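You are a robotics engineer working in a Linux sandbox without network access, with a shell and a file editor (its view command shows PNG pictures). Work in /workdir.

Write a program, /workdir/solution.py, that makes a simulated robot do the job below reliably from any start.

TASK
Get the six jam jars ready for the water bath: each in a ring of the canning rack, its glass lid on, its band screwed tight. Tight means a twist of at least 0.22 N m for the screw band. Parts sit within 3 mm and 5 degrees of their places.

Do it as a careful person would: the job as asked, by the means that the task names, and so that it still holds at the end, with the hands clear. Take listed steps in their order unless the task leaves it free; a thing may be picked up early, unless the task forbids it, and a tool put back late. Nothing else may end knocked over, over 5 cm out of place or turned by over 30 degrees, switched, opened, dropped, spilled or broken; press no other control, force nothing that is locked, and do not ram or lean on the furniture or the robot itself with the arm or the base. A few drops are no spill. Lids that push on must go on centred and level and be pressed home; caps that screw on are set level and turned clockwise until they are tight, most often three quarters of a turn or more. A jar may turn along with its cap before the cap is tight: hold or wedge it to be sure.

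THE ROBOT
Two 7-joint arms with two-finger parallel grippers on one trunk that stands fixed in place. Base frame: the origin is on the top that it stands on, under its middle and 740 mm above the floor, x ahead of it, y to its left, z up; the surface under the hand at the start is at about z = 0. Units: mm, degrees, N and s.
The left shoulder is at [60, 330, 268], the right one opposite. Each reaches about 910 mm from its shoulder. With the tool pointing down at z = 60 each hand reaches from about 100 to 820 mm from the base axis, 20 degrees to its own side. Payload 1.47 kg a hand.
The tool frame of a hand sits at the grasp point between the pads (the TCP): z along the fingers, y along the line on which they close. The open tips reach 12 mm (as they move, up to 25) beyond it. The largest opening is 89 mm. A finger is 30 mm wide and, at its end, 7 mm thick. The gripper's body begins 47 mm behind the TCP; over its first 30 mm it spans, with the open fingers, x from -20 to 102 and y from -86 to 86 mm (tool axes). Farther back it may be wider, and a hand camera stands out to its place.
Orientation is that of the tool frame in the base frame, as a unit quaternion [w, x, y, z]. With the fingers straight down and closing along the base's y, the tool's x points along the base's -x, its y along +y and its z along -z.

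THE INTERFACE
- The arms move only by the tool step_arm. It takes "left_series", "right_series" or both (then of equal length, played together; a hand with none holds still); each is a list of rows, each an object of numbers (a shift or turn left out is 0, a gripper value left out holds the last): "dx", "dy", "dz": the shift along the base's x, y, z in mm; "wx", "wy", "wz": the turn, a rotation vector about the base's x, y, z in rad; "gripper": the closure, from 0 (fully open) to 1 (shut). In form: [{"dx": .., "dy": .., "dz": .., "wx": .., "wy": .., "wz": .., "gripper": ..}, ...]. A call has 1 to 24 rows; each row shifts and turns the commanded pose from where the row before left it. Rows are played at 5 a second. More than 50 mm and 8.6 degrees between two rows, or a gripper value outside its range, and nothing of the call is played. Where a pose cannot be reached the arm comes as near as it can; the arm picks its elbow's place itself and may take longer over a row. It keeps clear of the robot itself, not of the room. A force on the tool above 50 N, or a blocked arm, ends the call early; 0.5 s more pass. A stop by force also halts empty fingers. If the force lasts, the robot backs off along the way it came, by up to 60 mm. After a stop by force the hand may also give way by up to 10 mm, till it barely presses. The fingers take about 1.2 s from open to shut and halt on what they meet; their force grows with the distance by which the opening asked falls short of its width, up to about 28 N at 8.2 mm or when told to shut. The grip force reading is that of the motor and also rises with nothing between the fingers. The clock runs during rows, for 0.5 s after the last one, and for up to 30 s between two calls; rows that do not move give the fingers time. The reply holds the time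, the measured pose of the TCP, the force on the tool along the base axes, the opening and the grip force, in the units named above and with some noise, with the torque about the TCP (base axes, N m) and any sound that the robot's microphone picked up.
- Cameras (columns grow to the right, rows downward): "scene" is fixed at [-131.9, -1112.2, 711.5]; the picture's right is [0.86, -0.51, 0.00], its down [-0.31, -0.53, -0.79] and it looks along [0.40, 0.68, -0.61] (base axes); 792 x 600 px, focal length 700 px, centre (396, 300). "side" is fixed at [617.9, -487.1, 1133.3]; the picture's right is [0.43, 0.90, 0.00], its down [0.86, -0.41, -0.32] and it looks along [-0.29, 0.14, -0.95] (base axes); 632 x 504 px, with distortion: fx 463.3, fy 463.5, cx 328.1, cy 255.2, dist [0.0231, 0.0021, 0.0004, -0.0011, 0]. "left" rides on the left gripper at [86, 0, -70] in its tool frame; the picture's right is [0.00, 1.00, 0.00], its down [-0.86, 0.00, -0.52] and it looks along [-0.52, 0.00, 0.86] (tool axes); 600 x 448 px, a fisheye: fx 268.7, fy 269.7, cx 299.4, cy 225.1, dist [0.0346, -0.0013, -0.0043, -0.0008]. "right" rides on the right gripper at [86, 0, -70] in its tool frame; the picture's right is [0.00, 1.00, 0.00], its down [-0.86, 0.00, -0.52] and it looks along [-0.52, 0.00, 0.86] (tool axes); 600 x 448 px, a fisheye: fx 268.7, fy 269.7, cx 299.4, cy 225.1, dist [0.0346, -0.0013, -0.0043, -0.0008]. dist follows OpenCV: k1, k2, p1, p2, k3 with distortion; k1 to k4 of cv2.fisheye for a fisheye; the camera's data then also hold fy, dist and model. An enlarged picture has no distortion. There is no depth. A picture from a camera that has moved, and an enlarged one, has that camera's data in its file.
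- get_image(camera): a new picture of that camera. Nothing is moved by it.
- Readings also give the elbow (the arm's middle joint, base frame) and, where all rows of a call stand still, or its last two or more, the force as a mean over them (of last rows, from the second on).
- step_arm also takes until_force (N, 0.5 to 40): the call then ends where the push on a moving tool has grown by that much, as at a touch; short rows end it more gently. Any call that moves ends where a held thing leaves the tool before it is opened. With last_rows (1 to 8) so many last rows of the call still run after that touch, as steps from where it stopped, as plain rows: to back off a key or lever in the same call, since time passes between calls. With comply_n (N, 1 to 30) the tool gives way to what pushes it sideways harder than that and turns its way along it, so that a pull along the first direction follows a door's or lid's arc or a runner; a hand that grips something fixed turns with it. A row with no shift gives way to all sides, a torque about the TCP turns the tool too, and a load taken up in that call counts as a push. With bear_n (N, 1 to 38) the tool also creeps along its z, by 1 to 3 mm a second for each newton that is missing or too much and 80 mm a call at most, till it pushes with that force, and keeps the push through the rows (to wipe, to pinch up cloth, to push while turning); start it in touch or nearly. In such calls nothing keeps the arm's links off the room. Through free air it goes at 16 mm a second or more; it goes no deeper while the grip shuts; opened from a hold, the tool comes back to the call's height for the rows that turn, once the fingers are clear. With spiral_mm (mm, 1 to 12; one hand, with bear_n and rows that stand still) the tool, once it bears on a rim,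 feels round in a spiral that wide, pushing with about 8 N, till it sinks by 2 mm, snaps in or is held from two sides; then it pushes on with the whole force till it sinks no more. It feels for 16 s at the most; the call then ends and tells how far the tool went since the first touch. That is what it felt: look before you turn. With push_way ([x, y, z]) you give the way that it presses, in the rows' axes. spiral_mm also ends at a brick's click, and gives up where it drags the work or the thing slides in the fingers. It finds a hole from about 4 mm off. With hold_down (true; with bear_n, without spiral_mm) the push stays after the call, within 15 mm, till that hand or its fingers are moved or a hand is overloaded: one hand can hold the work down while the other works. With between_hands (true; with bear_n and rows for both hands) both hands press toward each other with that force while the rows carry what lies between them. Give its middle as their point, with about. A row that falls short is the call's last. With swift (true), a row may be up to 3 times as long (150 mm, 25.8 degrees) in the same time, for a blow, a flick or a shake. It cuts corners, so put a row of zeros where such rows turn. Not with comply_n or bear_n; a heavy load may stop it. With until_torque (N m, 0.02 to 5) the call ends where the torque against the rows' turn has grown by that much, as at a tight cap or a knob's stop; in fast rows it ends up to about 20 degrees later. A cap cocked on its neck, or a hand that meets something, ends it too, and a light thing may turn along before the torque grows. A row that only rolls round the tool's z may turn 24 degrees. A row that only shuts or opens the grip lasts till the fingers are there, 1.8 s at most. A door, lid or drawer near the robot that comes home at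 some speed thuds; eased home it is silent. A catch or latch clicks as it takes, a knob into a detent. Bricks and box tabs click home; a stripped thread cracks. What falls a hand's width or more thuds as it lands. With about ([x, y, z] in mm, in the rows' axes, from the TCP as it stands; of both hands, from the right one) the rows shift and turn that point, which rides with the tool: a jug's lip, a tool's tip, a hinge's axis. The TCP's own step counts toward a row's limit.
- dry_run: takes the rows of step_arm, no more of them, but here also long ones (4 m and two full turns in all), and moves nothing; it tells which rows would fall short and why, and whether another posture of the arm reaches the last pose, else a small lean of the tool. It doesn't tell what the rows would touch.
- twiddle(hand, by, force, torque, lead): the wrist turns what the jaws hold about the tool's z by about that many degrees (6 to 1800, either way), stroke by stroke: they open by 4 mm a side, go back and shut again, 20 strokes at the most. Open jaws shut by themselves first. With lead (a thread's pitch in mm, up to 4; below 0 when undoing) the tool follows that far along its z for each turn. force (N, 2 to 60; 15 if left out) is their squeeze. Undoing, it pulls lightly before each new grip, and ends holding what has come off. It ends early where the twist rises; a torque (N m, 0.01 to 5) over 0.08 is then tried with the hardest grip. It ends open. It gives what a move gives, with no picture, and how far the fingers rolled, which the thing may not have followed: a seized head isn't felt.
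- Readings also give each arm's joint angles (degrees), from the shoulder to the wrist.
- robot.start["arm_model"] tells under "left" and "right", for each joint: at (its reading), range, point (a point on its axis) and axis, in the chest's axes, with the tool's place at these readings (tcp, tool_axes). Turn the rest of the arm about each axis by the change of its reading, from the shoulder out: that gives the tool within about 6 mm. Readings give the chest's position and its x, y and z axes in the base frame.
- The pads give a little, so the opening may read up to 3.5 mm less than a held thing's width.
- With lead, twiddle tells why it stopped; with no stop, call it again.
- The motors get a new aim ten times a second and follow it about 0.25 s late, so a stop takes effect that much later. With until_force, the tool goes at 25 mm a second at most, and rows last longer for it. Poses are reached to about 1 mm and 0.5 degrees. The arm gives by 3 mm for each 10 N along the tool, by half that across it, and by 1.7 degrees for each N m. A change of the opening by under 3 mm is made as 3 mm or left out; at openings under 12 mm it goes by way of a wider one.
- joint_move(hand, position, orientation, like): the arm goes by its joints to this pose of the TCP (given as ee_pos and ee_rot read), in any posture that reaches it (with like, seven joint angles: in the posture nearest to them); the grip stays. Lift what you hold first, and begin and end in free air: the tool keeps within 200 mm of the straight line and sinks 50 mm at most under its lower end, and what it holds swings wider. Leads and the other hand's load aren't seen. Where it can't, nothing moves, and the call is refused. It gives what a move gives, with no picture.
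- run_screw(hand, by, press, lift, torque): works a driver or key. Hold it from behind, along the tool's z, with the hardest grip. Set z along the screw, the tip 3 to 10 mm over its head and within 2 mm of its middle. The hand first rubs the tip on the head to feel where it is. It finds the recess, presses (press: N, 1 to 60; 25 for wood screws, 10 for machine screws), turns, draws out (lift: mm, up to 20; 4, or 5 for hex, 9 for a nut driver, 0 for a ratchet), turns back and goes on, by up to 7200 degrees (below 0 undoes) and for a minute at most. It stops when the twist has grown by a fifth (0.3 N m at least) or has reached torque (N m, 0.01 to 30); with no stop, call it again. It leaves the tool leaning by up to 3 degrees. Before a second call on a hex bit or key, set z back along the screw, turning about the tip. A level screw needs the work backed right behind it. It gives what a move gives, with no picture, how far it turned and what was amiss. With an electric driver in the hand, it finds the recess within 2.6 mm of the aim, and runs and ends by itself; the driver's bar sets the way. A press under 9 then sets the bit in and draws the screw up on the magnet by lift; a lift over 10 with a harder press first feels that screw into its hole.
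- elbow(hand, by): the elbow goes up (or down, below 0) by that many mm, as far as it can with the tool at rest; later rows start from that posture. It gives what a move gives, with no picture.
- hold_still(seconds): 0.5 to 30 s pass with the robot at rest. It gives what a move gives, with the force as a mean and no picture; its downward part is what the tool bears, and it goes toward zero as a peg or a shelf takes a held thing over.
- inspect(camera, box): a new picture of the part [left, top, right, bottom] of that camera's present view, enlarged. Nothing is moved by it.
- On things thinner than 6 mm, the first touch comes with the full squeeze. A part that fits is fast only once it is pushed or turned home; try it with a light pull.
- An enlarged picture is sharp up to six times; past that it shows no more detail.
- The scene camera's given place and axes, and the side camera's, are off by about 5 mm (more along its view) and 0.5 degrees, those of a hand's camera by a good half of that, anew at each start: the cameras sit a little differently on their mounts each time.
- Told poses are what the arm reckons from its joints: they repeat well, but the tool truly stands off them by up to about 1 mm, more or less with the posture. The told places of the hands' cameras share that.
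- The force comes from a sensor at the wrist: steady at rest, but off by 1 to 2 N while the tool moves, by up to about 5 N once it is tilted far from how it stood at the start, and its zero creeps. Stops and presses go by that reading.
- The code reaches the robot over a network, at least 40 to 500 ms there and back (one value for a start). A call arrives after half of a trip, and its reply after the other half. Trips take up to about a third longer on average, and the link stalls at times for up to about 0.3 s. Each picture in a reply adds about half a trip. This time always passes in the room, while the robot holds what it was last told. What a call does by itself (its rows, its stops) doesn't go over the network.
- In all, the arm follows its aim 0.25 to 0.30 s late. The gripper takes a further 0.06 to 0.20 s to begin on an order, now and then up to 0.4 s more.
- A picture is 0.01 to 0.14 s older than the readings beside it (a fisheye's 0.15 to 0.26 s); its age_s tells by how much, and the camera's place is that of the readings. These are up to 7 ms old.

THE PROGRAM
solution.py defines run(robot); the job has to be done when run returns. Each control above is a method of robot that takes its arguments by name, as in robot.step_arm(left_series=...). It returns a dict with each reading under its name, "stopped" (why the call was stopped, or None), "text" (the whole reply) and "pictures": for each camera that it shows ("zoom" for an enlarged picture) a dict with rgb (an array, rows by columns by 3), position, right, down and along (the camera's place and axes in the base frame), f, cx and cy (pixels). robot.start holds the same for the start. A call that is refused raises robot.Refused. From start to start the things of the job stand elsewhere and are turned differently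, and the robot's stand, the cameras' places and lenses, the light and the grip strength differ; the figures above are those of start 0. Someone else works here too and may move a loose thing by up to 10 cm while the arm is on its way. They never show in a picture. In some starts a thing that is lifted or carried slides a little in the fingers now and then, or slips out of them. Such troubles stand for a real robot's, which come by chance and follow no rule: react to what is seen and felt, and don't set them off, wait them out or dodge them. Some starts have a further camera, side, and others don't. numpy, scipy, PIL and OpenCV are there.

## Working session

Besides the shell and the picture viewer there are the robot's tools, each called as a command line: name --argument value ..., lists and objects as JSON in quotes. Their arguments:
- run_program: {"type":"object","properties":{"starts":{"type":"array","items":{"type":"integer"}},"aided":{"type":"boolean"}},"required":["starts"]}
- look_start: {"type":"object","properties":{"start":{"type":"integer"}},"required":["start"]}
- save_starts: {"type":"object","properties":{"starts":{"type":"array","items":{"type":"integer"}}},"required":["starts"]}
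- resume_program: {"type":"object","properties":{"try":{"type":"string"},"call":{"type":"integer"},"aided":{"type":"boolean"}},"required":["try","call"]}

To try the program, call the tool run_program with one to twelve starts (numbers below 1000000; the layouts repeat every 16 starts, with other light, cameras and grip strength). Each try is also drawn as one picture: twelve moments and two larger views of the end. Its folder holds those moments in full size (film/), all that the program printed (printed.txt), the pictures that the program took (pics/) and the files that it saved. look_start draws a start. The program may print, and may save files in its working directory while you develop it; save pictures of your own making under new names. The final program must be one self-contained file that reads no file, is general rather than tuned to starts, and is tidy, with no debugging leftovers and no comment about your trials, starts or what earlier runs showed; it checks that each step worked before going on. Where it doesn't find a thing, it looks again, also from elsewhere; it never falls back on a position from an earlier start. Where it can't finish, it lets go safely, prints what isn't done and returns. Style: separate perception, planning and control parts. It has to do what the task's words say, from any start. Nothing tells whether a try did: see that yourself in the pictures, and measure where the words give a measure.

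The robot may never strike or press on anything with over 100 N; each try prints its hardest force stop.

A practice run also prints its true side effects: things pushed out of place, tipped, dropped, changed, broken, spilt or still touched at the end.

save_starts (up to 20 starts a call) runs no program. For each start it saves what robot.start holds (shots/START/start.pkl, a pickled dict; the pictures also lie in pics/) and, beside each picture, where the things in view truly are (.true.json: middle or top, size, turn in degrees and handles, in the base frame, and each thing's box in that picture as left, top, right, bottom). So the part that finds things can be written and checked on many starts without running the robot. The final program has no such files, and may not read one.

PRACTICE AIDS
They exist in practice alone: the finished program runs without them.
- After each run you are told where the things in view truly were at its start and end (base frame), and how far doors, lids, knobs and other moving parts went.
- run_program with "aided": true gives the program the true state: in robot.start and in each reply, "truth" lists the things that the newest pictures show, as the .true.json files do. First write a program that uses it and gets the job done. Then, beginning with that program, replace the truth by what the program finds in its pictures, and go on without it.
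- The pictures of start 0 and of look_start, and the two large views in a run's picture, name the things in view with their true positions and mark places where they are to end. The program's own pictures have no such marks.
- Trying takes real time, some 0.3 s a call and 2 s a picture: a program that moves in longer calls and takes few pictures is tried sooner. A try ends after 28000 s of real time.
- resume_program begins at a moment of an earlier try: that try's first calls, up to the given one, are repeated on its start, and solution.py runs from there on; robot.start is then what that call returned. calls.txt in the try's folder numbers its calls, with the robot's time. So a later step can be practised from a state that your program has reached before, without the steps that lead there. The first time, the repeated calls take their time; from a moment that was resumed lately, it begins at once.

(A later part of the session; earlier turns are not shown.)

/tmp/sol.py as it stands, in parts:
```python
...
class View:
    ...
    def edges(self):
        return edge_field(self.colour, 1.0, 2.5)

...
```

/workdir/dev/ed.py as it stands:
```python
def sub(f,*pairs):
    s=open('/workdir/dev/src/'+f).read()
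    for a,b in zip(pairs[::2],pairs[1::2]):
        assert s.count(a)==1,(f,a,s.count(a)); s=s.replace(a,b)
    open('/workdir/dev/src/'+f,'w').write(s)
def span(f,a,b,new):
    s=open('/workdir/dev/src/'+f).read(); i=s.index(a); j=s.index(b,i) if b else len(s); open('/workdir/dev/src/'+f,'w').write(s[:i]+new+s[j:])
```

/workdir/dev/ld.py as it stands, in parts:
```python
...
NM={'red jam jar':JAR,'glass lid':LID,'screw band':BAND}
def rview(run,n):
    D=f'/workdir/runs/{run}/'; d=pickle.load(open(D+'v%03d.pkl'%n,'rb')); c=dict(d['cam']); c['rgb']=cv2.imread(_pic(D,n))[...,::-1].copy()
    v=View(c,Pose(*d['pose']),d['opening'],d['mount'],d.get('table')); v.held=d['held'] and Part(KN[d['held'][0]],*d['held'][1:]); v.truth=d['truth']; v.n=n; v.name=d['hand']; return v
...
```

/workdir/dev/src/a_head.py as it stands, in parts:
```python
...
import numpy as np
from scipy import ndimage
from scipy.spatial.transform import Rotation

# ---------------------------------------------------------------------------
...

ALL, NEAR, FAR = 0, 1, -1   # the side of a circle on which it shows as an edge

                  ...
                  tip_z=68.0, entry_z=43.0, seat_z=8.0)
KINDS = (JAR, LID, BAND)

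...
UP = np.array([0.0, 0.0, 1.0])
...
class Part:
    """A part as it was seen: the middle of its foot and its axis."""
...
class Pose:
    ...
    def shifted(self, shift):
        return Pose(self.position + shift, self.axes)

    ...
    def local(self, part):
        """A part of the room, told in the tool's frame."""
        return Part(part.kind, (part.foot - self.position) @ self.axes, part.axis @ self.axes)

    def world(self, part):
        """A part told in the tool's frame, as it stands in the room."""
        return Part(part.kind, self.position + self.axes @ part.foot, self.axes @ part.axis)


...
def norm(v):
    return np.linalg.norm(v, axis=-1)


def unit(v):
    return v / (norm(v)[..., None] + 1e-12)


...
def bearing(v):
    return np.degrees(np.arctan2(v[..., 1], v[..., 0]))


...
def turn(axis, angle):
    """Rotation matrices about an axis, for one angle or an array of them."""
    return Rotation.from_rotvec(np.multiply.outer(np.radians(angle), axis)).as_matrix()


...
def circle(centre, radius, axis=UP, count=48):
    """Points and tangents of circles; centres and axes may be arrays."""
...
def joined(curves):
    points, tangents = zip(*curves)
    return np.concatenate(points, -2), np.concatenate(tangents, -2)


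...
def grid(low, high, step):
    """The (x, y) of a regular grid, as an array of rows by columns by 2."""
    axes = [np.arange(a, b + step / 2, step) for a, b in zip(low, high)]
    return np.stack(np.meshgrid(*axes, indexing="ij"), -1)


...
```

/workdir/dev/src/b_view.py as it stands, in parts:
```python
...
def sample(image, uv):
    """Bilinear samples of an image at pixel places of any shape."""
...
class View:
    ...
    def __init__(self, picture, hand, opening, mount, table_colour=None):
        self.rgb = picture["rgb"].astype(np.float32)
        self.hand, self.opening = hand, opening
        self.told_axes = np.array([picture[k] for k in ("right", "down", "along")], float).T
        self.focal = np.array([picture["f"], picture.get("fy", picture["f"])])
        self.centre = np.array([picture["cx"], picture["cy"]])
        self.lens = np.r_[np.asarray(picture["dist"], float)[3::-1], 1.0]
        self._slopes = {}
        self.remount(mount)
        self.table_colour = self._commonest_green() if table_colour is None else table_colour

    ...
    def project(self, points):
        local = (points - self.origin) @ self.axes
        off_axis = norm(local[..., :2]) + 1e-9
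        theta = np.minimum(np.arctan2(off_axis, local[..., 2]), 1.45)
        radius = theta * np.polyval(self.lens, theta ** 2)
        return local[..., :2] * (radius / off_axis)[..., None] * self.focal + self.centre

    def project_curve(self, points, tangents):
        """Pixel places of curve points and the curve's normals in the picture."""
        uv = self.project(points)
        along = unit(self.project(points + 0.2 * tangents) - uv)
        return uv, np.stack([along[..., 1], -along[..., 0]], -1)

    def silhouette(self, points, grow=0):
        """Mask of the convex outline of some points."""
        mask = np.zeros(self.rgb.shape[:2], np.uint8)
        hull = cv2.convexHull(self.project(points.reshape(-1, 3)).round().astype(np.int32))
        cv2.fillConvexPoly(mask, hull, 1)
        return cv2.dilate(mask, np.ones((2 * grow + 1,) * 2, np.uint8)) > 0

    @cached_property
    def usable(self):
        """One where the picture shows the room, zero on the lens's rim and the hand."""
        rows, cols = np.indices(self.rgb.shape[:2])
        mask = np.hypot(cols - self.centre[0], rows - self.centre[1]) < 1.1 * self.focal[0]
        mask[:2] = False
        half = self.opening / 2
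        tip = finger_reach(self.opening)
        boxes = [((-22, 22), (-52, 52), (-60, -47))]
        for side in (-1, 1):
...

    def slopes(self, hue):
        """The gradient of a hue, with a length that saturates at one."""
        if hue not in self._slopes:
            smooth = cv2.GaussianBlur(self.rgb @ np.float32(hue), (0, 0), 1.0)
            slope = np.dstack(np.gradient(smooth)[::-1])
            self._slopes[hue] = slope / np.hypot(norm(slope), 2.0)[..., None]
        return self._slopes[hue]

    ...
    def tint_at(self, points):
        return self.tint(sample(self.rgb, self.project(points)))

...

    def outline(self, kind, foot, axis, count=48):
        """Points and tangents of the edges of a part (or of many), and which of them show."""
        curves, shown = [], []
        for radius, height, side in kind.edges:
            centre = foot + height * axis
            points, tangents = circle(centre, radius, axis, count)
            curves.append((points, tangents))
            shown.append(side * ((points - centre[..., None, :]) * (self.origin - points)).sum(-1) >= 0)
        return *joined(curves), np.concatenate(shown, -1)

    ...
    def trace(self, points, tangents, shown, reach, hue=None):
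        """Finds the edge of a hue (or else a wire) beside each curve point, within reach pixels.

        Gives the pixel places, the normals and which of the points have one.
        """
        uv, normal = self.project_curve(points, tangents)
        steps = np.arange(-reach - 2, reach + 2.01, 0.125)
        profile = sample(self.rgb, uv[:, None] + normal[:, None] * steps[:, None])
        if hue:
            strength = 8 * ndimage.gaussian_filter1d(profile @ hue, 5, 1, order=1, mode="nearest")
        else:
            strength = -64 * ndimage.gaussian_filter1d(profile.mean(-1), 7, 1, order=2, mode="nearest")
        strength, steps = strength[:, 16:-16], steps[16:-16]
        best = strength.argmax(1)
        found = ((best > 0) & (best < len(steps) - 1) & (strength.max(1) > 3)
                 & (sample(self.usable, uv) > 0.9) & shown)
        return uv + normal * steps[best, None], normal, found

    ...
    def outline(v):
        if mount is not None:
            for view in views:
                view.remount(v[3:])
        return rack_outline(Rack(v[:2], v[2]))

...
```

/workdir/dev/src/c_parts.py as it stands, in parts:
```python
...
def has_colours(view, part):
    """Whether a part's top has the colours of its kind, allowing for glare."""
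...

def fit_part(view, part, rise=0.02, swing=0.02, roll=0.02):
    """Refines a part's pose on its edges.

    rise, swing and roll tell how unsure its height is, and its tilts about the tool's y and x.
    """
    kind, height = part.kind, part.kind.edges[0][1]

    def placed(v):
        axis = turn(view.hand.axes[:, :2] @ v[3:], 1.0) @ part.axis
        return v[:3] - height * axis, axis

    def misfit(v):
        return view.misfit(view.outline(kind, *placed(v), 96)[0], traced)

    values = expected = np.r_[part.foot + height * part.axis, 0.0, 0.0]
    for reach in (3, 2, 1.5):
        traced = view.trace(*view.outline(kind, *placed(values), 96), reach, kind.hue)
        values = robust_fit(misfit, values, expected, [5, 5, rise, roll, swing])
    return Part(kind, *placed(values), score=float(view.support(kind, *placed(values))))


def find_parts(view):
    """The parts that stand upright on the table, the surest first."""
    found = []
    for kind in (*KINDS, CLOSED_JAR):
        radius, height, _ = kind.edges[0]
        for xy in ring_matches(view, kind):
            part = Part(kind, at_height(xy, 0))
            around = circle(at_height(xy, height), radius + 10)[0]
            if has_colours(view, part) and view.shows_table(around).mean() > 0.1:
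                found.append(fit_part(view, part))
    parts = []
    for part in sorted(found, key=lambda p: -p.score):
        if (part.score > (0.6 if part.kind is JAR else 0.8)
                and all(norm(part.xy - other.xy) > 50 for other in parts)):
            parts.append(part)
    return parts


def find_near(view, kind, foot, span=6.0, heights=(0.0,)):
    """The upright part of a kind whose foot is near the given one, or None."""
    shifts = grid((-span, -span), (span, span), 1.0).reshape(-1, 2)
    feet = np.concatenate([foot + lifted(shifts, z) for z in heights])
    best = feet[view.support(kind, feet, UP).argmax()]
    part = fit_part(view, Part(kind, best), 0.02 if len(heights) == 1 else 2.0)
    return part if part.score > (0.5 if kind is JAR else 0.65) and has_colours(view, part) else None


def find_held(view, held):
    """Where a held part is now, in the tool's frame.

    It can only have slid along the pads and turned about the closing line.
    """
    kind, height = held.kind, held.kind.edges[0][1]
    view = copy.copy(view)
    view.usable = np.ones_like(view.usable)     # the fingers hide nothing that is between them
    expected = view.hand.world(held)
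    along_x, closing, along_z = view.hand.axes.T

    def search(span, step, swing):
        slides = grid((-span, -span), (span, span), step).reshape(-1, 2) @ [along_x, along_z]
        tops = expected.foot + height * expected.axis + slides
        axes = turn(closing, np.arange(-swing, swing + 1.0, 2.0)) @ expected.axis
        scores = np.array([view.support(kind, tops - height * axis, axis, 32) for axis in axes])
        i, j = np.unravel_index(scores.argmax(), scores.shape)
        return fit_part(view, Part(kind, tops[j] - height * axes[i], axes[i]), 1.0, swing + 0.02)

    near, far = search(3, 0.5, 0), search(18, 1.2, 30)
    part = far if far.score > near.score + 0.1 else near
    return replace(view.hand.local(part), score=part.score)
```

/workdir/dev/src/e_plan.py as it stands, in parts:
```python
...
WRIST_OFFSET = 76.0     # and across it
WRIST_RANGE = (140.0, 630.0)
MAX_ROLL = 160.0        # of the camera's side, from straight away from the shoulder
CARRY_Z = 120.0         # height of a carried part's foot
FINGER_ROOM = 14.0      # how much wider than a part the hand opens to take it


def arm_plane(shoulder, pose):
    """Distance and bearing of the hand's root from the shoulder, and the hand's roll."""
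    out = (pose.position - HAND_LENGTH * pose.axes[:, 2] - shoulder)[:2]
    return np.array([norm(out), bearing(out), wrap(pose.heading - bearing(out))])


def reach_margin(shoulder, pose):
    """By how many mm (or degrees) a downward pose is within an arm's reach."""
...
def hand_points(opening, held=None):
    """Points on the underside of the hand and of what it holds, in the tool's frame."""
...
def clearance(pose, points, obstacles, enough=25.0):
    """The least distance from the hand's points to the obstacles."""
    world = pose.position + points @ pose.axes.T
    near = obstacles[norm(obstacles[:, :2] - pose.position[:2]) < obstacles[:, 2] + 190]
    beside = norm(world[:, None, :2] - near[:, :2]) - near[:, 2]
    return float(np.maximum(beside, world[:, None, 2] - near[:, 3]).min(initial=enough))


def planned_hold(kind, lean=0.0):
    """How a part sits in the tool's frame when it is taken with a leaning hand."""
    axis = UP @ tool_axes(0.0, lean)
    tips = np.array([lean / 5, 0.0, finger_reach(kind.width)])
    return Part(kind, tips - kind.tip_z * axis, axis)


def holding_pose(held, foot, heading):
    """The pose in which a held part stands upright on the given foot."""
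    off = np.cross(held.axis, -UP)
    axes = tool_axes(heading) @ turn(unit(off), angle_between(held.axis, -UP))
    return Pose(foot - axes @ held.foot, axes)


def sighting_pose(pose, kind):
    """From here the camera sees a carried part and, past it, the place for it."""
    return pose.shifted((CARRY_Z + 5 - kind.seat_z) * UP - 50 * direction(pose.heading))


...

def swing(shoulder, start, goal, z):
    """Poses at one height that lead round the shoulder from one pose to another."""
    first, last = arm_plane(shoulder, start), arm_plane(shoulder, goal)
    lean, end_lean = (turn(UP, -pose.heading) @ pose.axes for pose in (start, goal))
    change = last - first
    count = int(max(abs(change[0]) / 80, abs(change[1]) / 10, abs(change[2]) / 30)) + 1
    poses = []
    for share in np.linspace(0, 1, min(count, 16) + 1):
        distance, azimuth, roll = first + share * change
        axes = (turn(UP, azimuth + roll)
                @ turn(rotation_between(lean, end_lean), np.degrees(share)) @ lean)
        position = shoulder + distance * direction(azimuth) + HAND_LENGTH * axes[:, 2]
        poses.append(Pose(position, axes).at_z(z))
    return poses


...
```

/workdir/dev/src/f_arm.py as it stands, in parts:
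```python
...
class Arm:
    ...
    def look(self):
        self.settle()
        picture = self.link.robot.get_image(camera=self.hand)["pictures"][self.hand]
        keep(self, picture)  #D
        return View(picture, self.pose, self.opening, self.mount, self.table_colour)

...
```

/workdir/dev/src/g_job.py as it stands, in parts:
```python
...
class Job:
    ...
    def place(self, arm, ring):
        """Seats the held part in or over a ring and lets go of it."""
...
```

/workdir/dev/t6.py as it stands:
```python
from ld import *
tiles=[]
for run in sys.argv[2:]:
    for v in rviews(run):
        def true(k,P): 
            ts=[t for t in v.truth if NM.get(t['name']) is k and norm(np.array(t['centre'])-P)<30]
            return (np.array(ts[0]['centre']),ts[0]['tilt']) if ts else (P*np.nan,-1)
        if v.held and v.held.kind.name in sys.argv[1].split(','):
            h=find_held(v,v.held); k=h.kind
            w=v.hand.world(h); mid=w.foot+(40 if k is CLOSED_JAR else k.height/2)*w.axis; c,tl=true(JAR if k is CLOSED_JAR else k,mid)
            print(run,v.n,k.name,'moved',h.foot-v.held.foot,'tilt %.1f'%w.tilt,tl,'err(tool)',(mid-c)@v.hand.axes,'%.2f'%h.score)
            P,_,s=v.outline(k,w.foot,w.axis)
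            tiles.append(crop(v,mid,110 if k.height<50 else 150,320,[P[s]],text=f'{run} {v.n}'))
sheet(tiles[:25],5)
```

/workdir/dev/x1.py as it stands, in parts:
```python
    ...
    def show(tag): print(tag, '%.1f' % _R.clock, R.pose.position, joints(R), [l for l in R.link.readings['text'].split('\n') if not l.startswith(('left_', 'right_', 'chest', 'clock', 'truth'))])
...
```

```bash
cd /workdir/dev && python3 - <<'E'
from ed import *
span('a_head.py','ALL, NEAR, FAR = 0','KINDS = (JAR','''ALL, NEAR, FAR = 0, 1, -1   # the side of a circle on which it shows as an edge, from above


@dataclass(frozen=True)
class Look:
    """The edges by which a round part shows. Heights count from its foot."""
    hue: tuple          # weights of red, green and blue that make it stand out
    edges: tuple        # (radius, height, side) of circles; a hole's radius is negative
    flank: tuple = ()   # (radius, low, high) of a side that shows as two straight edges
    dark: bool = False  # whether the weights are for the logarithms of the colours


@dataclass(frozen=True)
class Kind:
    """A kind of round part."""
    name: str
    radius: float
    height: float
    top: Look           # as it shows from above
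    body: Look          # and from the side
    tip_z: float        # height of the fingertips over its foot when it is gripped from above
    entry_z: float      # height of its foot over the table where it enters its place
    seat_z: float       # and once it rests there
    play: float         # how far off it may be and still enter

    @property
    def width(self):
        return 2 * self.radius


JAM_TOP = Look((1.05, -0.95, 0.05), ((22.6, 69.5, ALL),))
JAM = Look((1.0, -1.0, 0.0), ((22.6, 69.5, FAR), (24.5, 3.2, NEAR)), (26.2, 14.0, 54.0), dark=True)
GLASS = Look((-0.9, 0.6, 0.6), ((25.85, 13.0, FAR), (25.85, 9.4, NEAR)))
BRASS = Look((0.75, 0.1, -0.45), ((28.3, 21.7, ALL), (-19.6, 21.7, ALL)))
BRASS_ON_JAR = replace(BRASS, edges=((28.3, 89.7, ALL), (-19.6, 89.7, ALL)))

JAR = Kind("jar", 29.0, 80.0, JAM_TOP, JAM, tip_z=42.0, entry_z=43.0, seat_z=8.0, play=3.5)
LID = Kind("lid", 26.0, 13.0, GLASS, GLASS, tip_z=7.5, entry_z=88.0, seat_z=82.0, play=2.0)
BAND = Kind("band", 29.5, 22.0, BRASS, BRASS, tip_z=4.5, entry_z=95.0, seat_z=82.0, play=1.2)
CLOSED_JAR = replace(JAR, name="closed jar", radius=29.5, height=90.0, tip_z=68.0,
                     top=BRASS_ON_JAR, body=BRASS_ON_JAR)
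''')
span('b_view.py','    def slopes(self, hue):','    @cached_property\n    def wires','''    def hue(self, look):
        """The picture in the hue of a look, and its gradient, whose length saturates at one."""
        if look.hue not in self._hues:
            image = (60 * np.log(self.rgb + 8) if look.dark else self.rgb) @ np.float32(look.hue)
            slope = np.dstack(np.gradient(cv2.GaussianBlur(image, (0, 0), 1.0))[::-1])
            self._hues[look.hue] = image, slope / np.hypot(norm(slope), 2.0)[..., None]
        return self._hues[look.hue]

''')
sub('b_view.py','self._slopes = {}','self._hues = {}')
span('b_view.py','    def outline(self, kind','        steps = np.arange(-reach','''    def outline(self, look, foot, axis, count=48):
        """Points and tangents of the edges of a part (or of many), and which of them show.

        The tangents run anticlockwise round the part, as the camera sees it.
        """
        foot, axis = np.broadcast_arrays(foot, axis)
        above = dot(self.origin - foot, axis)[..., None]
        aside = self.origin - foot - above * axis
        curves, shown = [], []
        for radius, height, side in look.edges:
            centre, facing = foot + height * axis, np.sign(above - height)
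            points, tangents = circle(centre, abs(radius), axis, count)
            curves.append((points, tangents * np.sign(radius) * facing[..., None]))
            shown.append(side * facing * dot(points - centre[..., None, :], self.origin - points) >= 0)
        for side in (-1, 1) if look.flank else ():
            radius, low, high = look.flank
            cos = np.minimum(radius / norm(aside), 1.0)[..., None]
            out = cos * unit(aside) + side * np.sqrt(1 - cos ** 2) * np.cross(axis, unit(aside))
            along = axis[..., None, :] * np.ones((count // 4, 1))
            heights = np.linspace(low, high, count // 4)[:, None]
            curves.append(((foot + radius * out)[..., None, :] + heights * along, side * along))
            shown.append(np.repeat(cos < 1, count // 4, -1))
        return *joined(curves), np.concatenate(shown, -1)

    def support(self, look, foot, axis, count=48):
        """How well the picture's edges run along those of a part (or of many), from 0 to 1."""
        points, tangents, shown = self.outline(look, foot, axis, count)
        uv, inward = self.project_curve(points, tangents)
        match = np.maximum(dot(sample(self.hue(look)[1], uv), inward), 0) ** 3
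        seen = sample(self.usable, uv) * shown
        return (match * seen).sum(-1) / np.maximum(seen.sum(-1), 0.6 * shown.sum(-1))

    def trace(self, points, tangents, shown, reach, look=None):
        """Finds the edge of a look (or else a wire) beside each curve point, within reach pixels.

        Gives the pixel places, the normals and which of the points have one.
        """
        uv, normal = self.project_curve(points, tangents)
''')
span('b_view.py','        profile = sample(self.rgb, uv[:, None]','        strength, steps = strength','''        across = uv[:, None] + normal[:, None] * steps[:, None]
        if look:
            profile = sample(self.hue(look)[0], across)
            strength = 8 * ndimage.gaussian_filter1d(profile, 5, 1, order=1, mode="nearest")
        else:
            profile = sample(self.rgb, across).mean(-1)
            strength = -64 * ndimage.gaussian_filter1d(profile, 7, 1, order=2, mode="nearest")
''')
sub('a_head.py','def unit(v):','''def dot(a, b):
    return (a * b).sum(-1)


def unit(v):''')
E
grep -n "kind.edges\|kind.hue\|support(\|outline(" src/*.py; python3 - <<'E'
import numpy as np
# sign convention of the old code for holes: negative radius flipped the points but not the tangents
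print('check only')
E
```

```text
src/a_head.py:200:def rack_outline(rack):
src/b_view.py:131:    def outline(self, look, foot, axis, count=48):
src/b_view.py:155:    def support(self, look, foot, axis, count=48):
src/b_view.py:157:        points, tangents, shown = self.outline(look, foot, axis, count)
src/b_view.py:219:    scores = [sample(view.wires, view.project(rack_outline(r)[0])).mean() for r in racks]
src/b_view.py:231:    def outline(v):
src/b_view.py:235:        return rack_outline(Rack(v[:2], v[2]))
src/b_view.py:238:        points = outline(v)[0]
src/b_view.py:242:        curve = outline(values)
src/c_parts.py:3:    height, step = kind.edges[0][1], 1.5
src/c_parts.py:9:    weight = sum(np.exp(-0.5 * (norm(offset) - abs(radius)) ** 2) for radius, _, _ in kind.edges)
src/c_parts.py:19:    radius, height, _ = part.kind.edges[0]
src/c_parts.py:38:    kind, height = part.kind, part.kind.edges[0][1]
src/c_parts.py:45:        return view.misfit(view.outline(kind, *placed(v), 96)[0], traced)
src/c_parts.py:49:        traced = view.trace(*view.outline(kind, *placed(values), 96), reach, kind.hue)
src/c_parts.py:51:    return Part(kind, *placed(values), score=float(view.support(kind, *placed(values))))
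src/c_parts.py:58:        radius, height, _ = kind.edges[0]
src/c_parts.py:76:    best = feet[view.support(kind, feet, UP).argmax()]
src/c_parts.py:86:    kind, height = held.kind, held.kind.edges[0][1]
src/c_parts.py:96:        scores = np.array([view.support(kind, tops - height * axis, axis, 32) for axis in axes])
src/d_bench.py:26:        radius, height, _ = part.kind.edges[0]
check only
```

```bash
cd /workdir/dev && python3 - <<'E'
from ed import *
sub('c_parts.py',"height, step = kind.edges[0][1], 1.5","height, step = kind.top.edges[0][1], 1.5",
"for radius, _, _ in kind.edges)","for radius, _, _ in kind.top.edges)",
"radius, height, _ = part.kind.edges[0]","radius, height, _ = part.kind.top.edges[0]",
"        radius, height, _ = kind.edges[0]","        radius, height, _ = kind.top.edges[0]",
"def fit_part(view, part, rise","def fit_part(view, part, look, rise",
"kind, height = part.kind, part.kind.edges[0][1]","height = look.edges[0][1]",
"view.outline(kind, *placed(v), 96)[0]","view.outline(look, *placed(v), 96)[0]",
"view.outline(kind, *placed(values), 96), reach, kind.hue)","view.outline(look, *placed(values), 96), reach, look)",
"Part(kind, *placed(values), score=float(view.support(kind, *placed(values))))","Part(part.kind, *placed(values), score=float(view.support(look, *placed(values))))",
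"found.append(fit_part(view, part))","found.append(fit_part(view, part, kind.top))",
"view.support(kind, feet, UP)","view.support(kind.top, feet, UP)",
"fit_part(view, Part(kind, best), 0.02","fit_part(view, Part(kind, best), kind.top, 0.02")
sub('d_bench.py',"part.kind.edges[0]","part.kind.top.edges[0]")
span('c_parts.py','def find_held',None,'''def find_held(view, held):
    """Where a held part is now, in the tool's frame.

    It can only have slid along the pads and turned about the closing line. Its distance shows
    poorly, so what has not plainly moved stays, and what has is taken to have slid downwards.
    """
    look = held.kind.body
    height = look.edges[0][1]
    view = copy.copy(view)
    view.usable = np.ones_like(view.usable)     # the fingers hide nothing that is between them
    expected = view.hand.world(held)
    top = expected.foot + height * expected.axis
    along_x, closing, along_z = view.hand.axes.T

    def search(span, step, swing):
        tops = top + grid((-span, -span), (span, span), step).reshape(-1, 2) @ [along_x, along_z]
        axes = turn(closing, np.arange(-swing, swing + 1.0, 2.0)) @ expected.axis
        scores = np.array([view.support(look, tops - height * axis, axis, 32) for axis in axes])
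        i, j = np.unravel_index(scores.argmax(), scores.shape)
        best = Part(held.kind, tops[j] - height * axes[i], axes[i])
        return fit_part(view, best, look, 0.3, swing + 0.02)

    part, turned = search(9, 0.6, 0), search(18, 1.2, 30)
    if turned.score > part.score + 0.1:
        part = turned
    else:
        moved = part.foot - expected.foot
        ray, ahead = unit(top - view.origin), np.cross(UP, closing)
        if abs(moved @ np.cross(ray, closing)) < 1.2:
            part.foot = expected.foot + closing * (moved @ closing)
        else:
            part.foot = part.foot - ray * np.clip(moved @ ahead / (ray @ ahead), -4, 4)
    return replace(view.hand.local(part), score=part.score)


''')
E
sed -i 's/v.outline(k,w.foot/v.outline(k.body,w.foot/' t6.py
python3 t6.py "jar,closed jar" 016_start5 016_start3 016_start12; python3 t6.py lid,band 016_start5 016_start3 | grep -v nan
cat > t9.py <<'E'
from ld import *
for n in (211,242):
    v=rview('016_start12',n)
    for t in v.truth:
        if NM.get(t['name']) is JAR and t['centre'][2]==48:
            f=np.array(t['centre'])-40*UP; p=fit_part(v,Part(JAR,f),JAR.top)
            print(n,f,p.foot-f,'%.2f'%p.score,has_colours(v,p),[np.median(v.tint_at(circle(f+69.5*UP,r,UP,24)[0]),0) for r in (8,18.6,26.6)], sample(v.rgb,v.project(f[None]+69.5*UP)))
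E
python3 t9.py
```

```text
016_start5 84 jar moved [ 0.   -0.19  0.  ] tilt 0.2 0 err(tool) [0.57 0.16 0.7 ] 0.78
016_start5 105 jar moved [ 0.   -0.15  0.  ] tilt 0.1 0 err(tool) [-0.    0.31  0.  ] 0.72
016_start5 126 jar moved [-0.   -0.21  0.  ] tilt 0.1 0 err(tool) [ 0.79 -0.66 -0.3 ] 0.62
016_start5 147 jar moved [ 0.   -0.43  0.  ] tilt 0.2 0 err(tool) [ 0.43 -0.63  0.7 ] 0.69
016_start5 168 jar moved [-0.   -0.26  0.  ] tilt 0.3 0 err(tool) [ 0.54 -0.29 -0.5 ] 0.72
016_start5 192 jar moved [-0.    0.38 -0.  ] tilt 0.3 0 err(tool) [-0.33  0.46 -0.4 ] 0.78
016_start5 618 closed jar moved [ 0.   -0.02  0.  ] tilt 0.4 1 err(tool) [0.32 0.34 1.09] 0.71
016_start3 84 jar moved [-0.   -0.24  0.  ] tilt 0.1 0 err(tool) [ 0.26  0.09 -0.4 ] 0.73
016_start3 112 jar moved [-0.   -0.28 -0.  ] tilt 0.2 0 err(tool) [0.49 0.41 0.1 ] 0.72
016_start3 133 jar moved [ 0.   -0.18  0.  ] tilt 0.2 0 err(tool) [ 0.3  -0.08 -0.4 ] 0.69
016_start3 154 jar moved [ 0.   -0.05  0.  ] tilt 0.4 0 err(tool) [ 0.39 -0.33  0.31] 0.67
016_start3 175 jar moved [-0.   -0.08 -0.  ] tilt 0.1 0 err(tool) [ 0.05  0.28 -0.8 ] 0.62
016_start3 199 jar moved [ 0.   -0.03 -0.  ] tilt 0.1 0 err(tool) [ 0.75 -0.32 -0.13] 0.55
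016_start12 87 jar moved [-0.  -0.5 -0. ] tilt 0.2 0 err(tool) [-0.77  0.11  0.41] 0.79
016_start12 108 jar moved [ 0.  -0.2  0. ] tilt 0.3 0 err(tool) [0.19 0.92 0.21] 0.80
016_start12 129 jar moved [-0.   -0.24 -0.  ] tilt 0.2 0 err(tool) [-0.67  0.3  -0.09] 0.75
016_start12 150 jar moved [ 0.   -0.32  0.  ] tilt 0.1 0 err(tool) [-1.65  0.61  0.11] 0.66
016_start12 171 jar moved [ 0.   -0.38  0.  ] tilt 0.3 0 err(tool) [-1.6  -0.39  0.19] 0.66
016_start12 195 jar moved [ 0.    0.16 -0.  ] tilt 0.2 0 err(tool) [-0.84  0.29  0.45] 0.68
016_start12 223 jar moved [ 0.   -0.29  0.  ] tilt 0.4 0 err(tool) [-0.71 -0.24  0.2 ] 0.64
016_start12 228 jar moved [ 0.01 -0.2  -4.17] tilt 0.1 1 err(tool) [-0.53  0.16  0.53] 0.65
016_start12 254 jar moved [-0.   -0.35  0.  ] tilt 0.1 0 err(tool) [-0.35 -0.9   0.2 ] 0.65
016_start5 212 lid moved [ 0.   -0.07 -0.  ] tilt 0.3 0 err(tool) [-0.07  0.27 -0.1 ] 0.72
016_start5 233 lid moved [ 0.    0.14 -0.  ] tilt 0.2 0 err(tool) [-0.88  0.33  0.6 ] 0.56
016_start5 281 lid moved [ 0.   -0.21  0.  ] tilt 0.2 0 err(tool) [ 0.37 -0.13 -0.6 ] 0.52
016_start5 320 lid moved [-0.02 -0.43  3.77] tilt 0.2 0 err(tool) [-0.46 -0.04  0.68] 0.67
016_start5 426 band moved [ 0.   -0.21 -0.  ] tilt 0.3 0 err(tool) [ 0.04  0.4  -1.39] 0.88
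016_start5 447 band moved [ 0.   -0.26  0.  ] tilt 0.1 0 err(tool) [ 0.66 -0.1  -0.89] 0.69
016_start3 219 lid moved [-0.    0.03  0.  ] tilt 0.3 0 err(tool) [-0.36  0.23  0.3 ] 0.74
016_start3 240 lid moved [0.   0.23 0.  ] tilt 0.1 0 err(tool) [-0.71  0.02  0.7 ] 0.67
016_start3 261 lid moved [ 0.   -0.05  0.  ] tilt 0.2 0 err(tool) [-0.09 -0.44 -0.1 ] 0.70
016_start3 282 lid moved [ 0.    0.26 -0.  ] tilt 0.4 0 err(tool) [-0.1   0.15  0.4 ] 0.67
016_start3 292 lid moved [-0.   -0.05  0.  ] tilt 0.5 0 err(tool) [-3.42  0.3   1.83] 0.69
016_start3 302 lid moved [-0.    0.12  0.  ] tilt 0.5 1 err(tool) [-2.62  0.39  1.81] 0.70
016_start3 326 lid moved [-0.   -0.23 -0.  ] tilt 0.1 0 err(tool) [ 0.91 -0.55  0.41] 0.73
211 [ 396. -247.    8.] [-0.45 -1.5   0.  ] 0.45 True [array([0.74, 0.01, 0.29], dtype=float32), array([0.74, 0.01, 0.28], dtype=float32), array([0.02, 0.07, 0.22], dtype=float32)] [[255.   254.93 254.29]]
211 [ 257. -245.    8.] [-0.1  -0.43 -0.  ] 0.91 True [array([-0.12,  0.51,  0.33], dtype=float32), array([-0.43,  0.62,  0.31], dtype=float32), array([-0.74,  0.14,  0.11], dtype=float32)] [[176.94 107.12 112.19]]
211 [ 328. -206.    8.] [ 0.42 -0.6  -0.  ] 0.98 True [array([-1.08,  1.27,  0.36], dtype=float32), array([-1.03,  1.2 ,  0.35], dtype=float32), array([-0.59,  0.11,  0.1 ], dtype=float32)] [[142.24  31.65  36.23]]
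211 [ 395. -327.    8.] [-0.49 -0.69  0.  ] 0.70 True [array([0.57, 0.18, 0.27], dtype=float32), array([0.34, 0.32, 0.29], dtype=float32), array([-0.54,  0.14,  0.16], dtype=float32)] [[255.   224.53 218.65]]
211 [ 325. -367.    8.] [-0.71 -0.51 -0.  ] 0.96 True [array([-1.34,  1.28,  0.37], dtype=float32), array([-1.28,  1.16,  0.33], dtype=float32), array([-0.86,  0.15,  0.07], dtype=float32)] [[112.67  24.17  26.55]]
242 [ 397. -247.    8.] [-0.08 -1.04  0.  ] 0.44 True [array([0.74, 0.01, 0.28], dtype=float32), array([0.74, 0.01, 0.28], dtype=float32), array([0.05, 0.08, 0.23], dtype=float32)] [[255.   254.87 251.46]]
242 [ 257. -245.    8.] [ 0.07 -0.47  0.  ] 0.91 True [array([0.33, 0.27, 0.31], dtype=float32), array([0.17, 0.32, 0.31], dtype=float32), array([-0.63,  0.13,  0.15], dtype=float32)] [[226.2  176.   176.81]]
242 [ 328. -206.    8.] [ 0.49 -0.53 -0.  ] 0.98 True [array([-1.11,  1.3 ,  0.36], dtype=float32), array([-1.04,  1.2 ,  0.35], dtype=float32), array([-0.6,  0.1,  0.1], dtype=float32)] [[140.01  33.24  35.3 ]]
242 [ 395. -327.    8.] [-0.18 -0.72  0.  ] 0.71 True [array([0.55, 0.19, 0.27], dtype=float32), array([0.33, 0.32, 0.29], dtype=float32), array([-0.47,  0.13,  0.18], dtype=float32)] [[254.96 221.49 212.93]]
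242 [ 325. -367.    8.] [-0.61 -0.66 -0.  ] 0.96 True [array([-1.36,  1.3 ,  0.36], dtype=float32), array([-1.32,  1.17,  0.33], dtype=float32), array([-0.86,  0.15,  0.09], dtype=float32)] [[109.39  24.    26.39]]
```

```bash
cd /workdir/dev && python3 - <<'E'
from ed import *
sub('a_head.py',"from scipy import ndimage\n","from scipy import ndimage\nfrom scipy.optimize import linear_sum_assignment\n")
span('e_plan.py','def sighting_pose','def swing(','''def above(pose, foot_z):
    """Over a pose; from there the camera sees a carried part and, past it, the place below."""
    return pose.shifted((max(CARRY_Z - foot_z, 100.0) + 5) * UP)


def ranked_poses(shoulder, present, held, foot, obstacles, placing=False):
    """(merit, pose) of the headings at which an arm can take or set down a part, best first."""
    points = hand_points(held.kind.width + (8 if placing else FINGER_ROOM))
    roll_now = arm_plane(shoulder, present)[2]
    ranked = []
    for roll in np.arange(-150.0, 151.0, 10.0):
        pose = holding_pose(held, foot, bearing(foot - shoulder) + roll)
        margin = min(25, reach_margin(shoulder, pose), reach_margin(shoulder, above(pose, foot[2])))
        if margin > 0 and (room := clearance(pose, points, obstacles, 14.0)) > 2:
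            ranked.append((room + margin / 5 - abs(roll - roll_now) / 60, pose))
    return sorted(ranked, key=lambda item: -item[0])


def grasps(shoulder, present, part, obstacles, leans=LEANS):
    """(merit, pose) of the ways to take a part; the hand leans only where it must."""
    ranked = []
    for lean in leans:
        held = planned_hold(part.kind, lean)
        ranked += [(merit - abs(lean) / 2, pose)
                   for merit, pose in ranked_poses(shoulder, present, held, part.foot, obstacles)]
        if any(merit > 10 - abs(lean) / 2 for merit, _ in ranked):
            break
    return sorted(ranked, key=lambda item: -item[0])


def strain(shoulder, xy):
    """How awkward it is for an arm to work at a place."""
    return (max(norm(xy - shoulder[:2]) - 400, 0) / 100) ** 2


''')
sub('e_plan.py',"WRIST_RANGE = (140.0, 630.0)","WRIST_RANGE = (137.0, 630.0)",
"opens to take it\n","opens to take it\nLEANS = (0, 10, -10, 18, -18, 25, 32)\n")
E
grep -n "CARRY_Z" src/*.py
```

```text
src/e_plan.py:9:CARRY_Z = 120.0         # height of a carried part's foot
src/e_plan.py:71:    return pose.shifted((max(CARRY_Z - foot_z, 100.0) + 5) * UP)
src/e_plan.py:123:    lowest = max(CARRY_Z + hang, min(start.position[2], goal.position[2]))
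src/g_job.py:147:            _, grasp, _ = self.travel(arm, [(pose.shifted(hover * UP), pose, pose.shifted(CARRY_Z * UP))
src/g_job.py:216:            arm.move(pose.shifted((CARRY_Z - kind.seat_z) * UP), pose.shifted((depth + 14) * UP), step=25)
src/g_job.py:248:        arm.move(pose.shifted(CARRY_Z * UP), pose.shifted(35 * UP), step=25)
```

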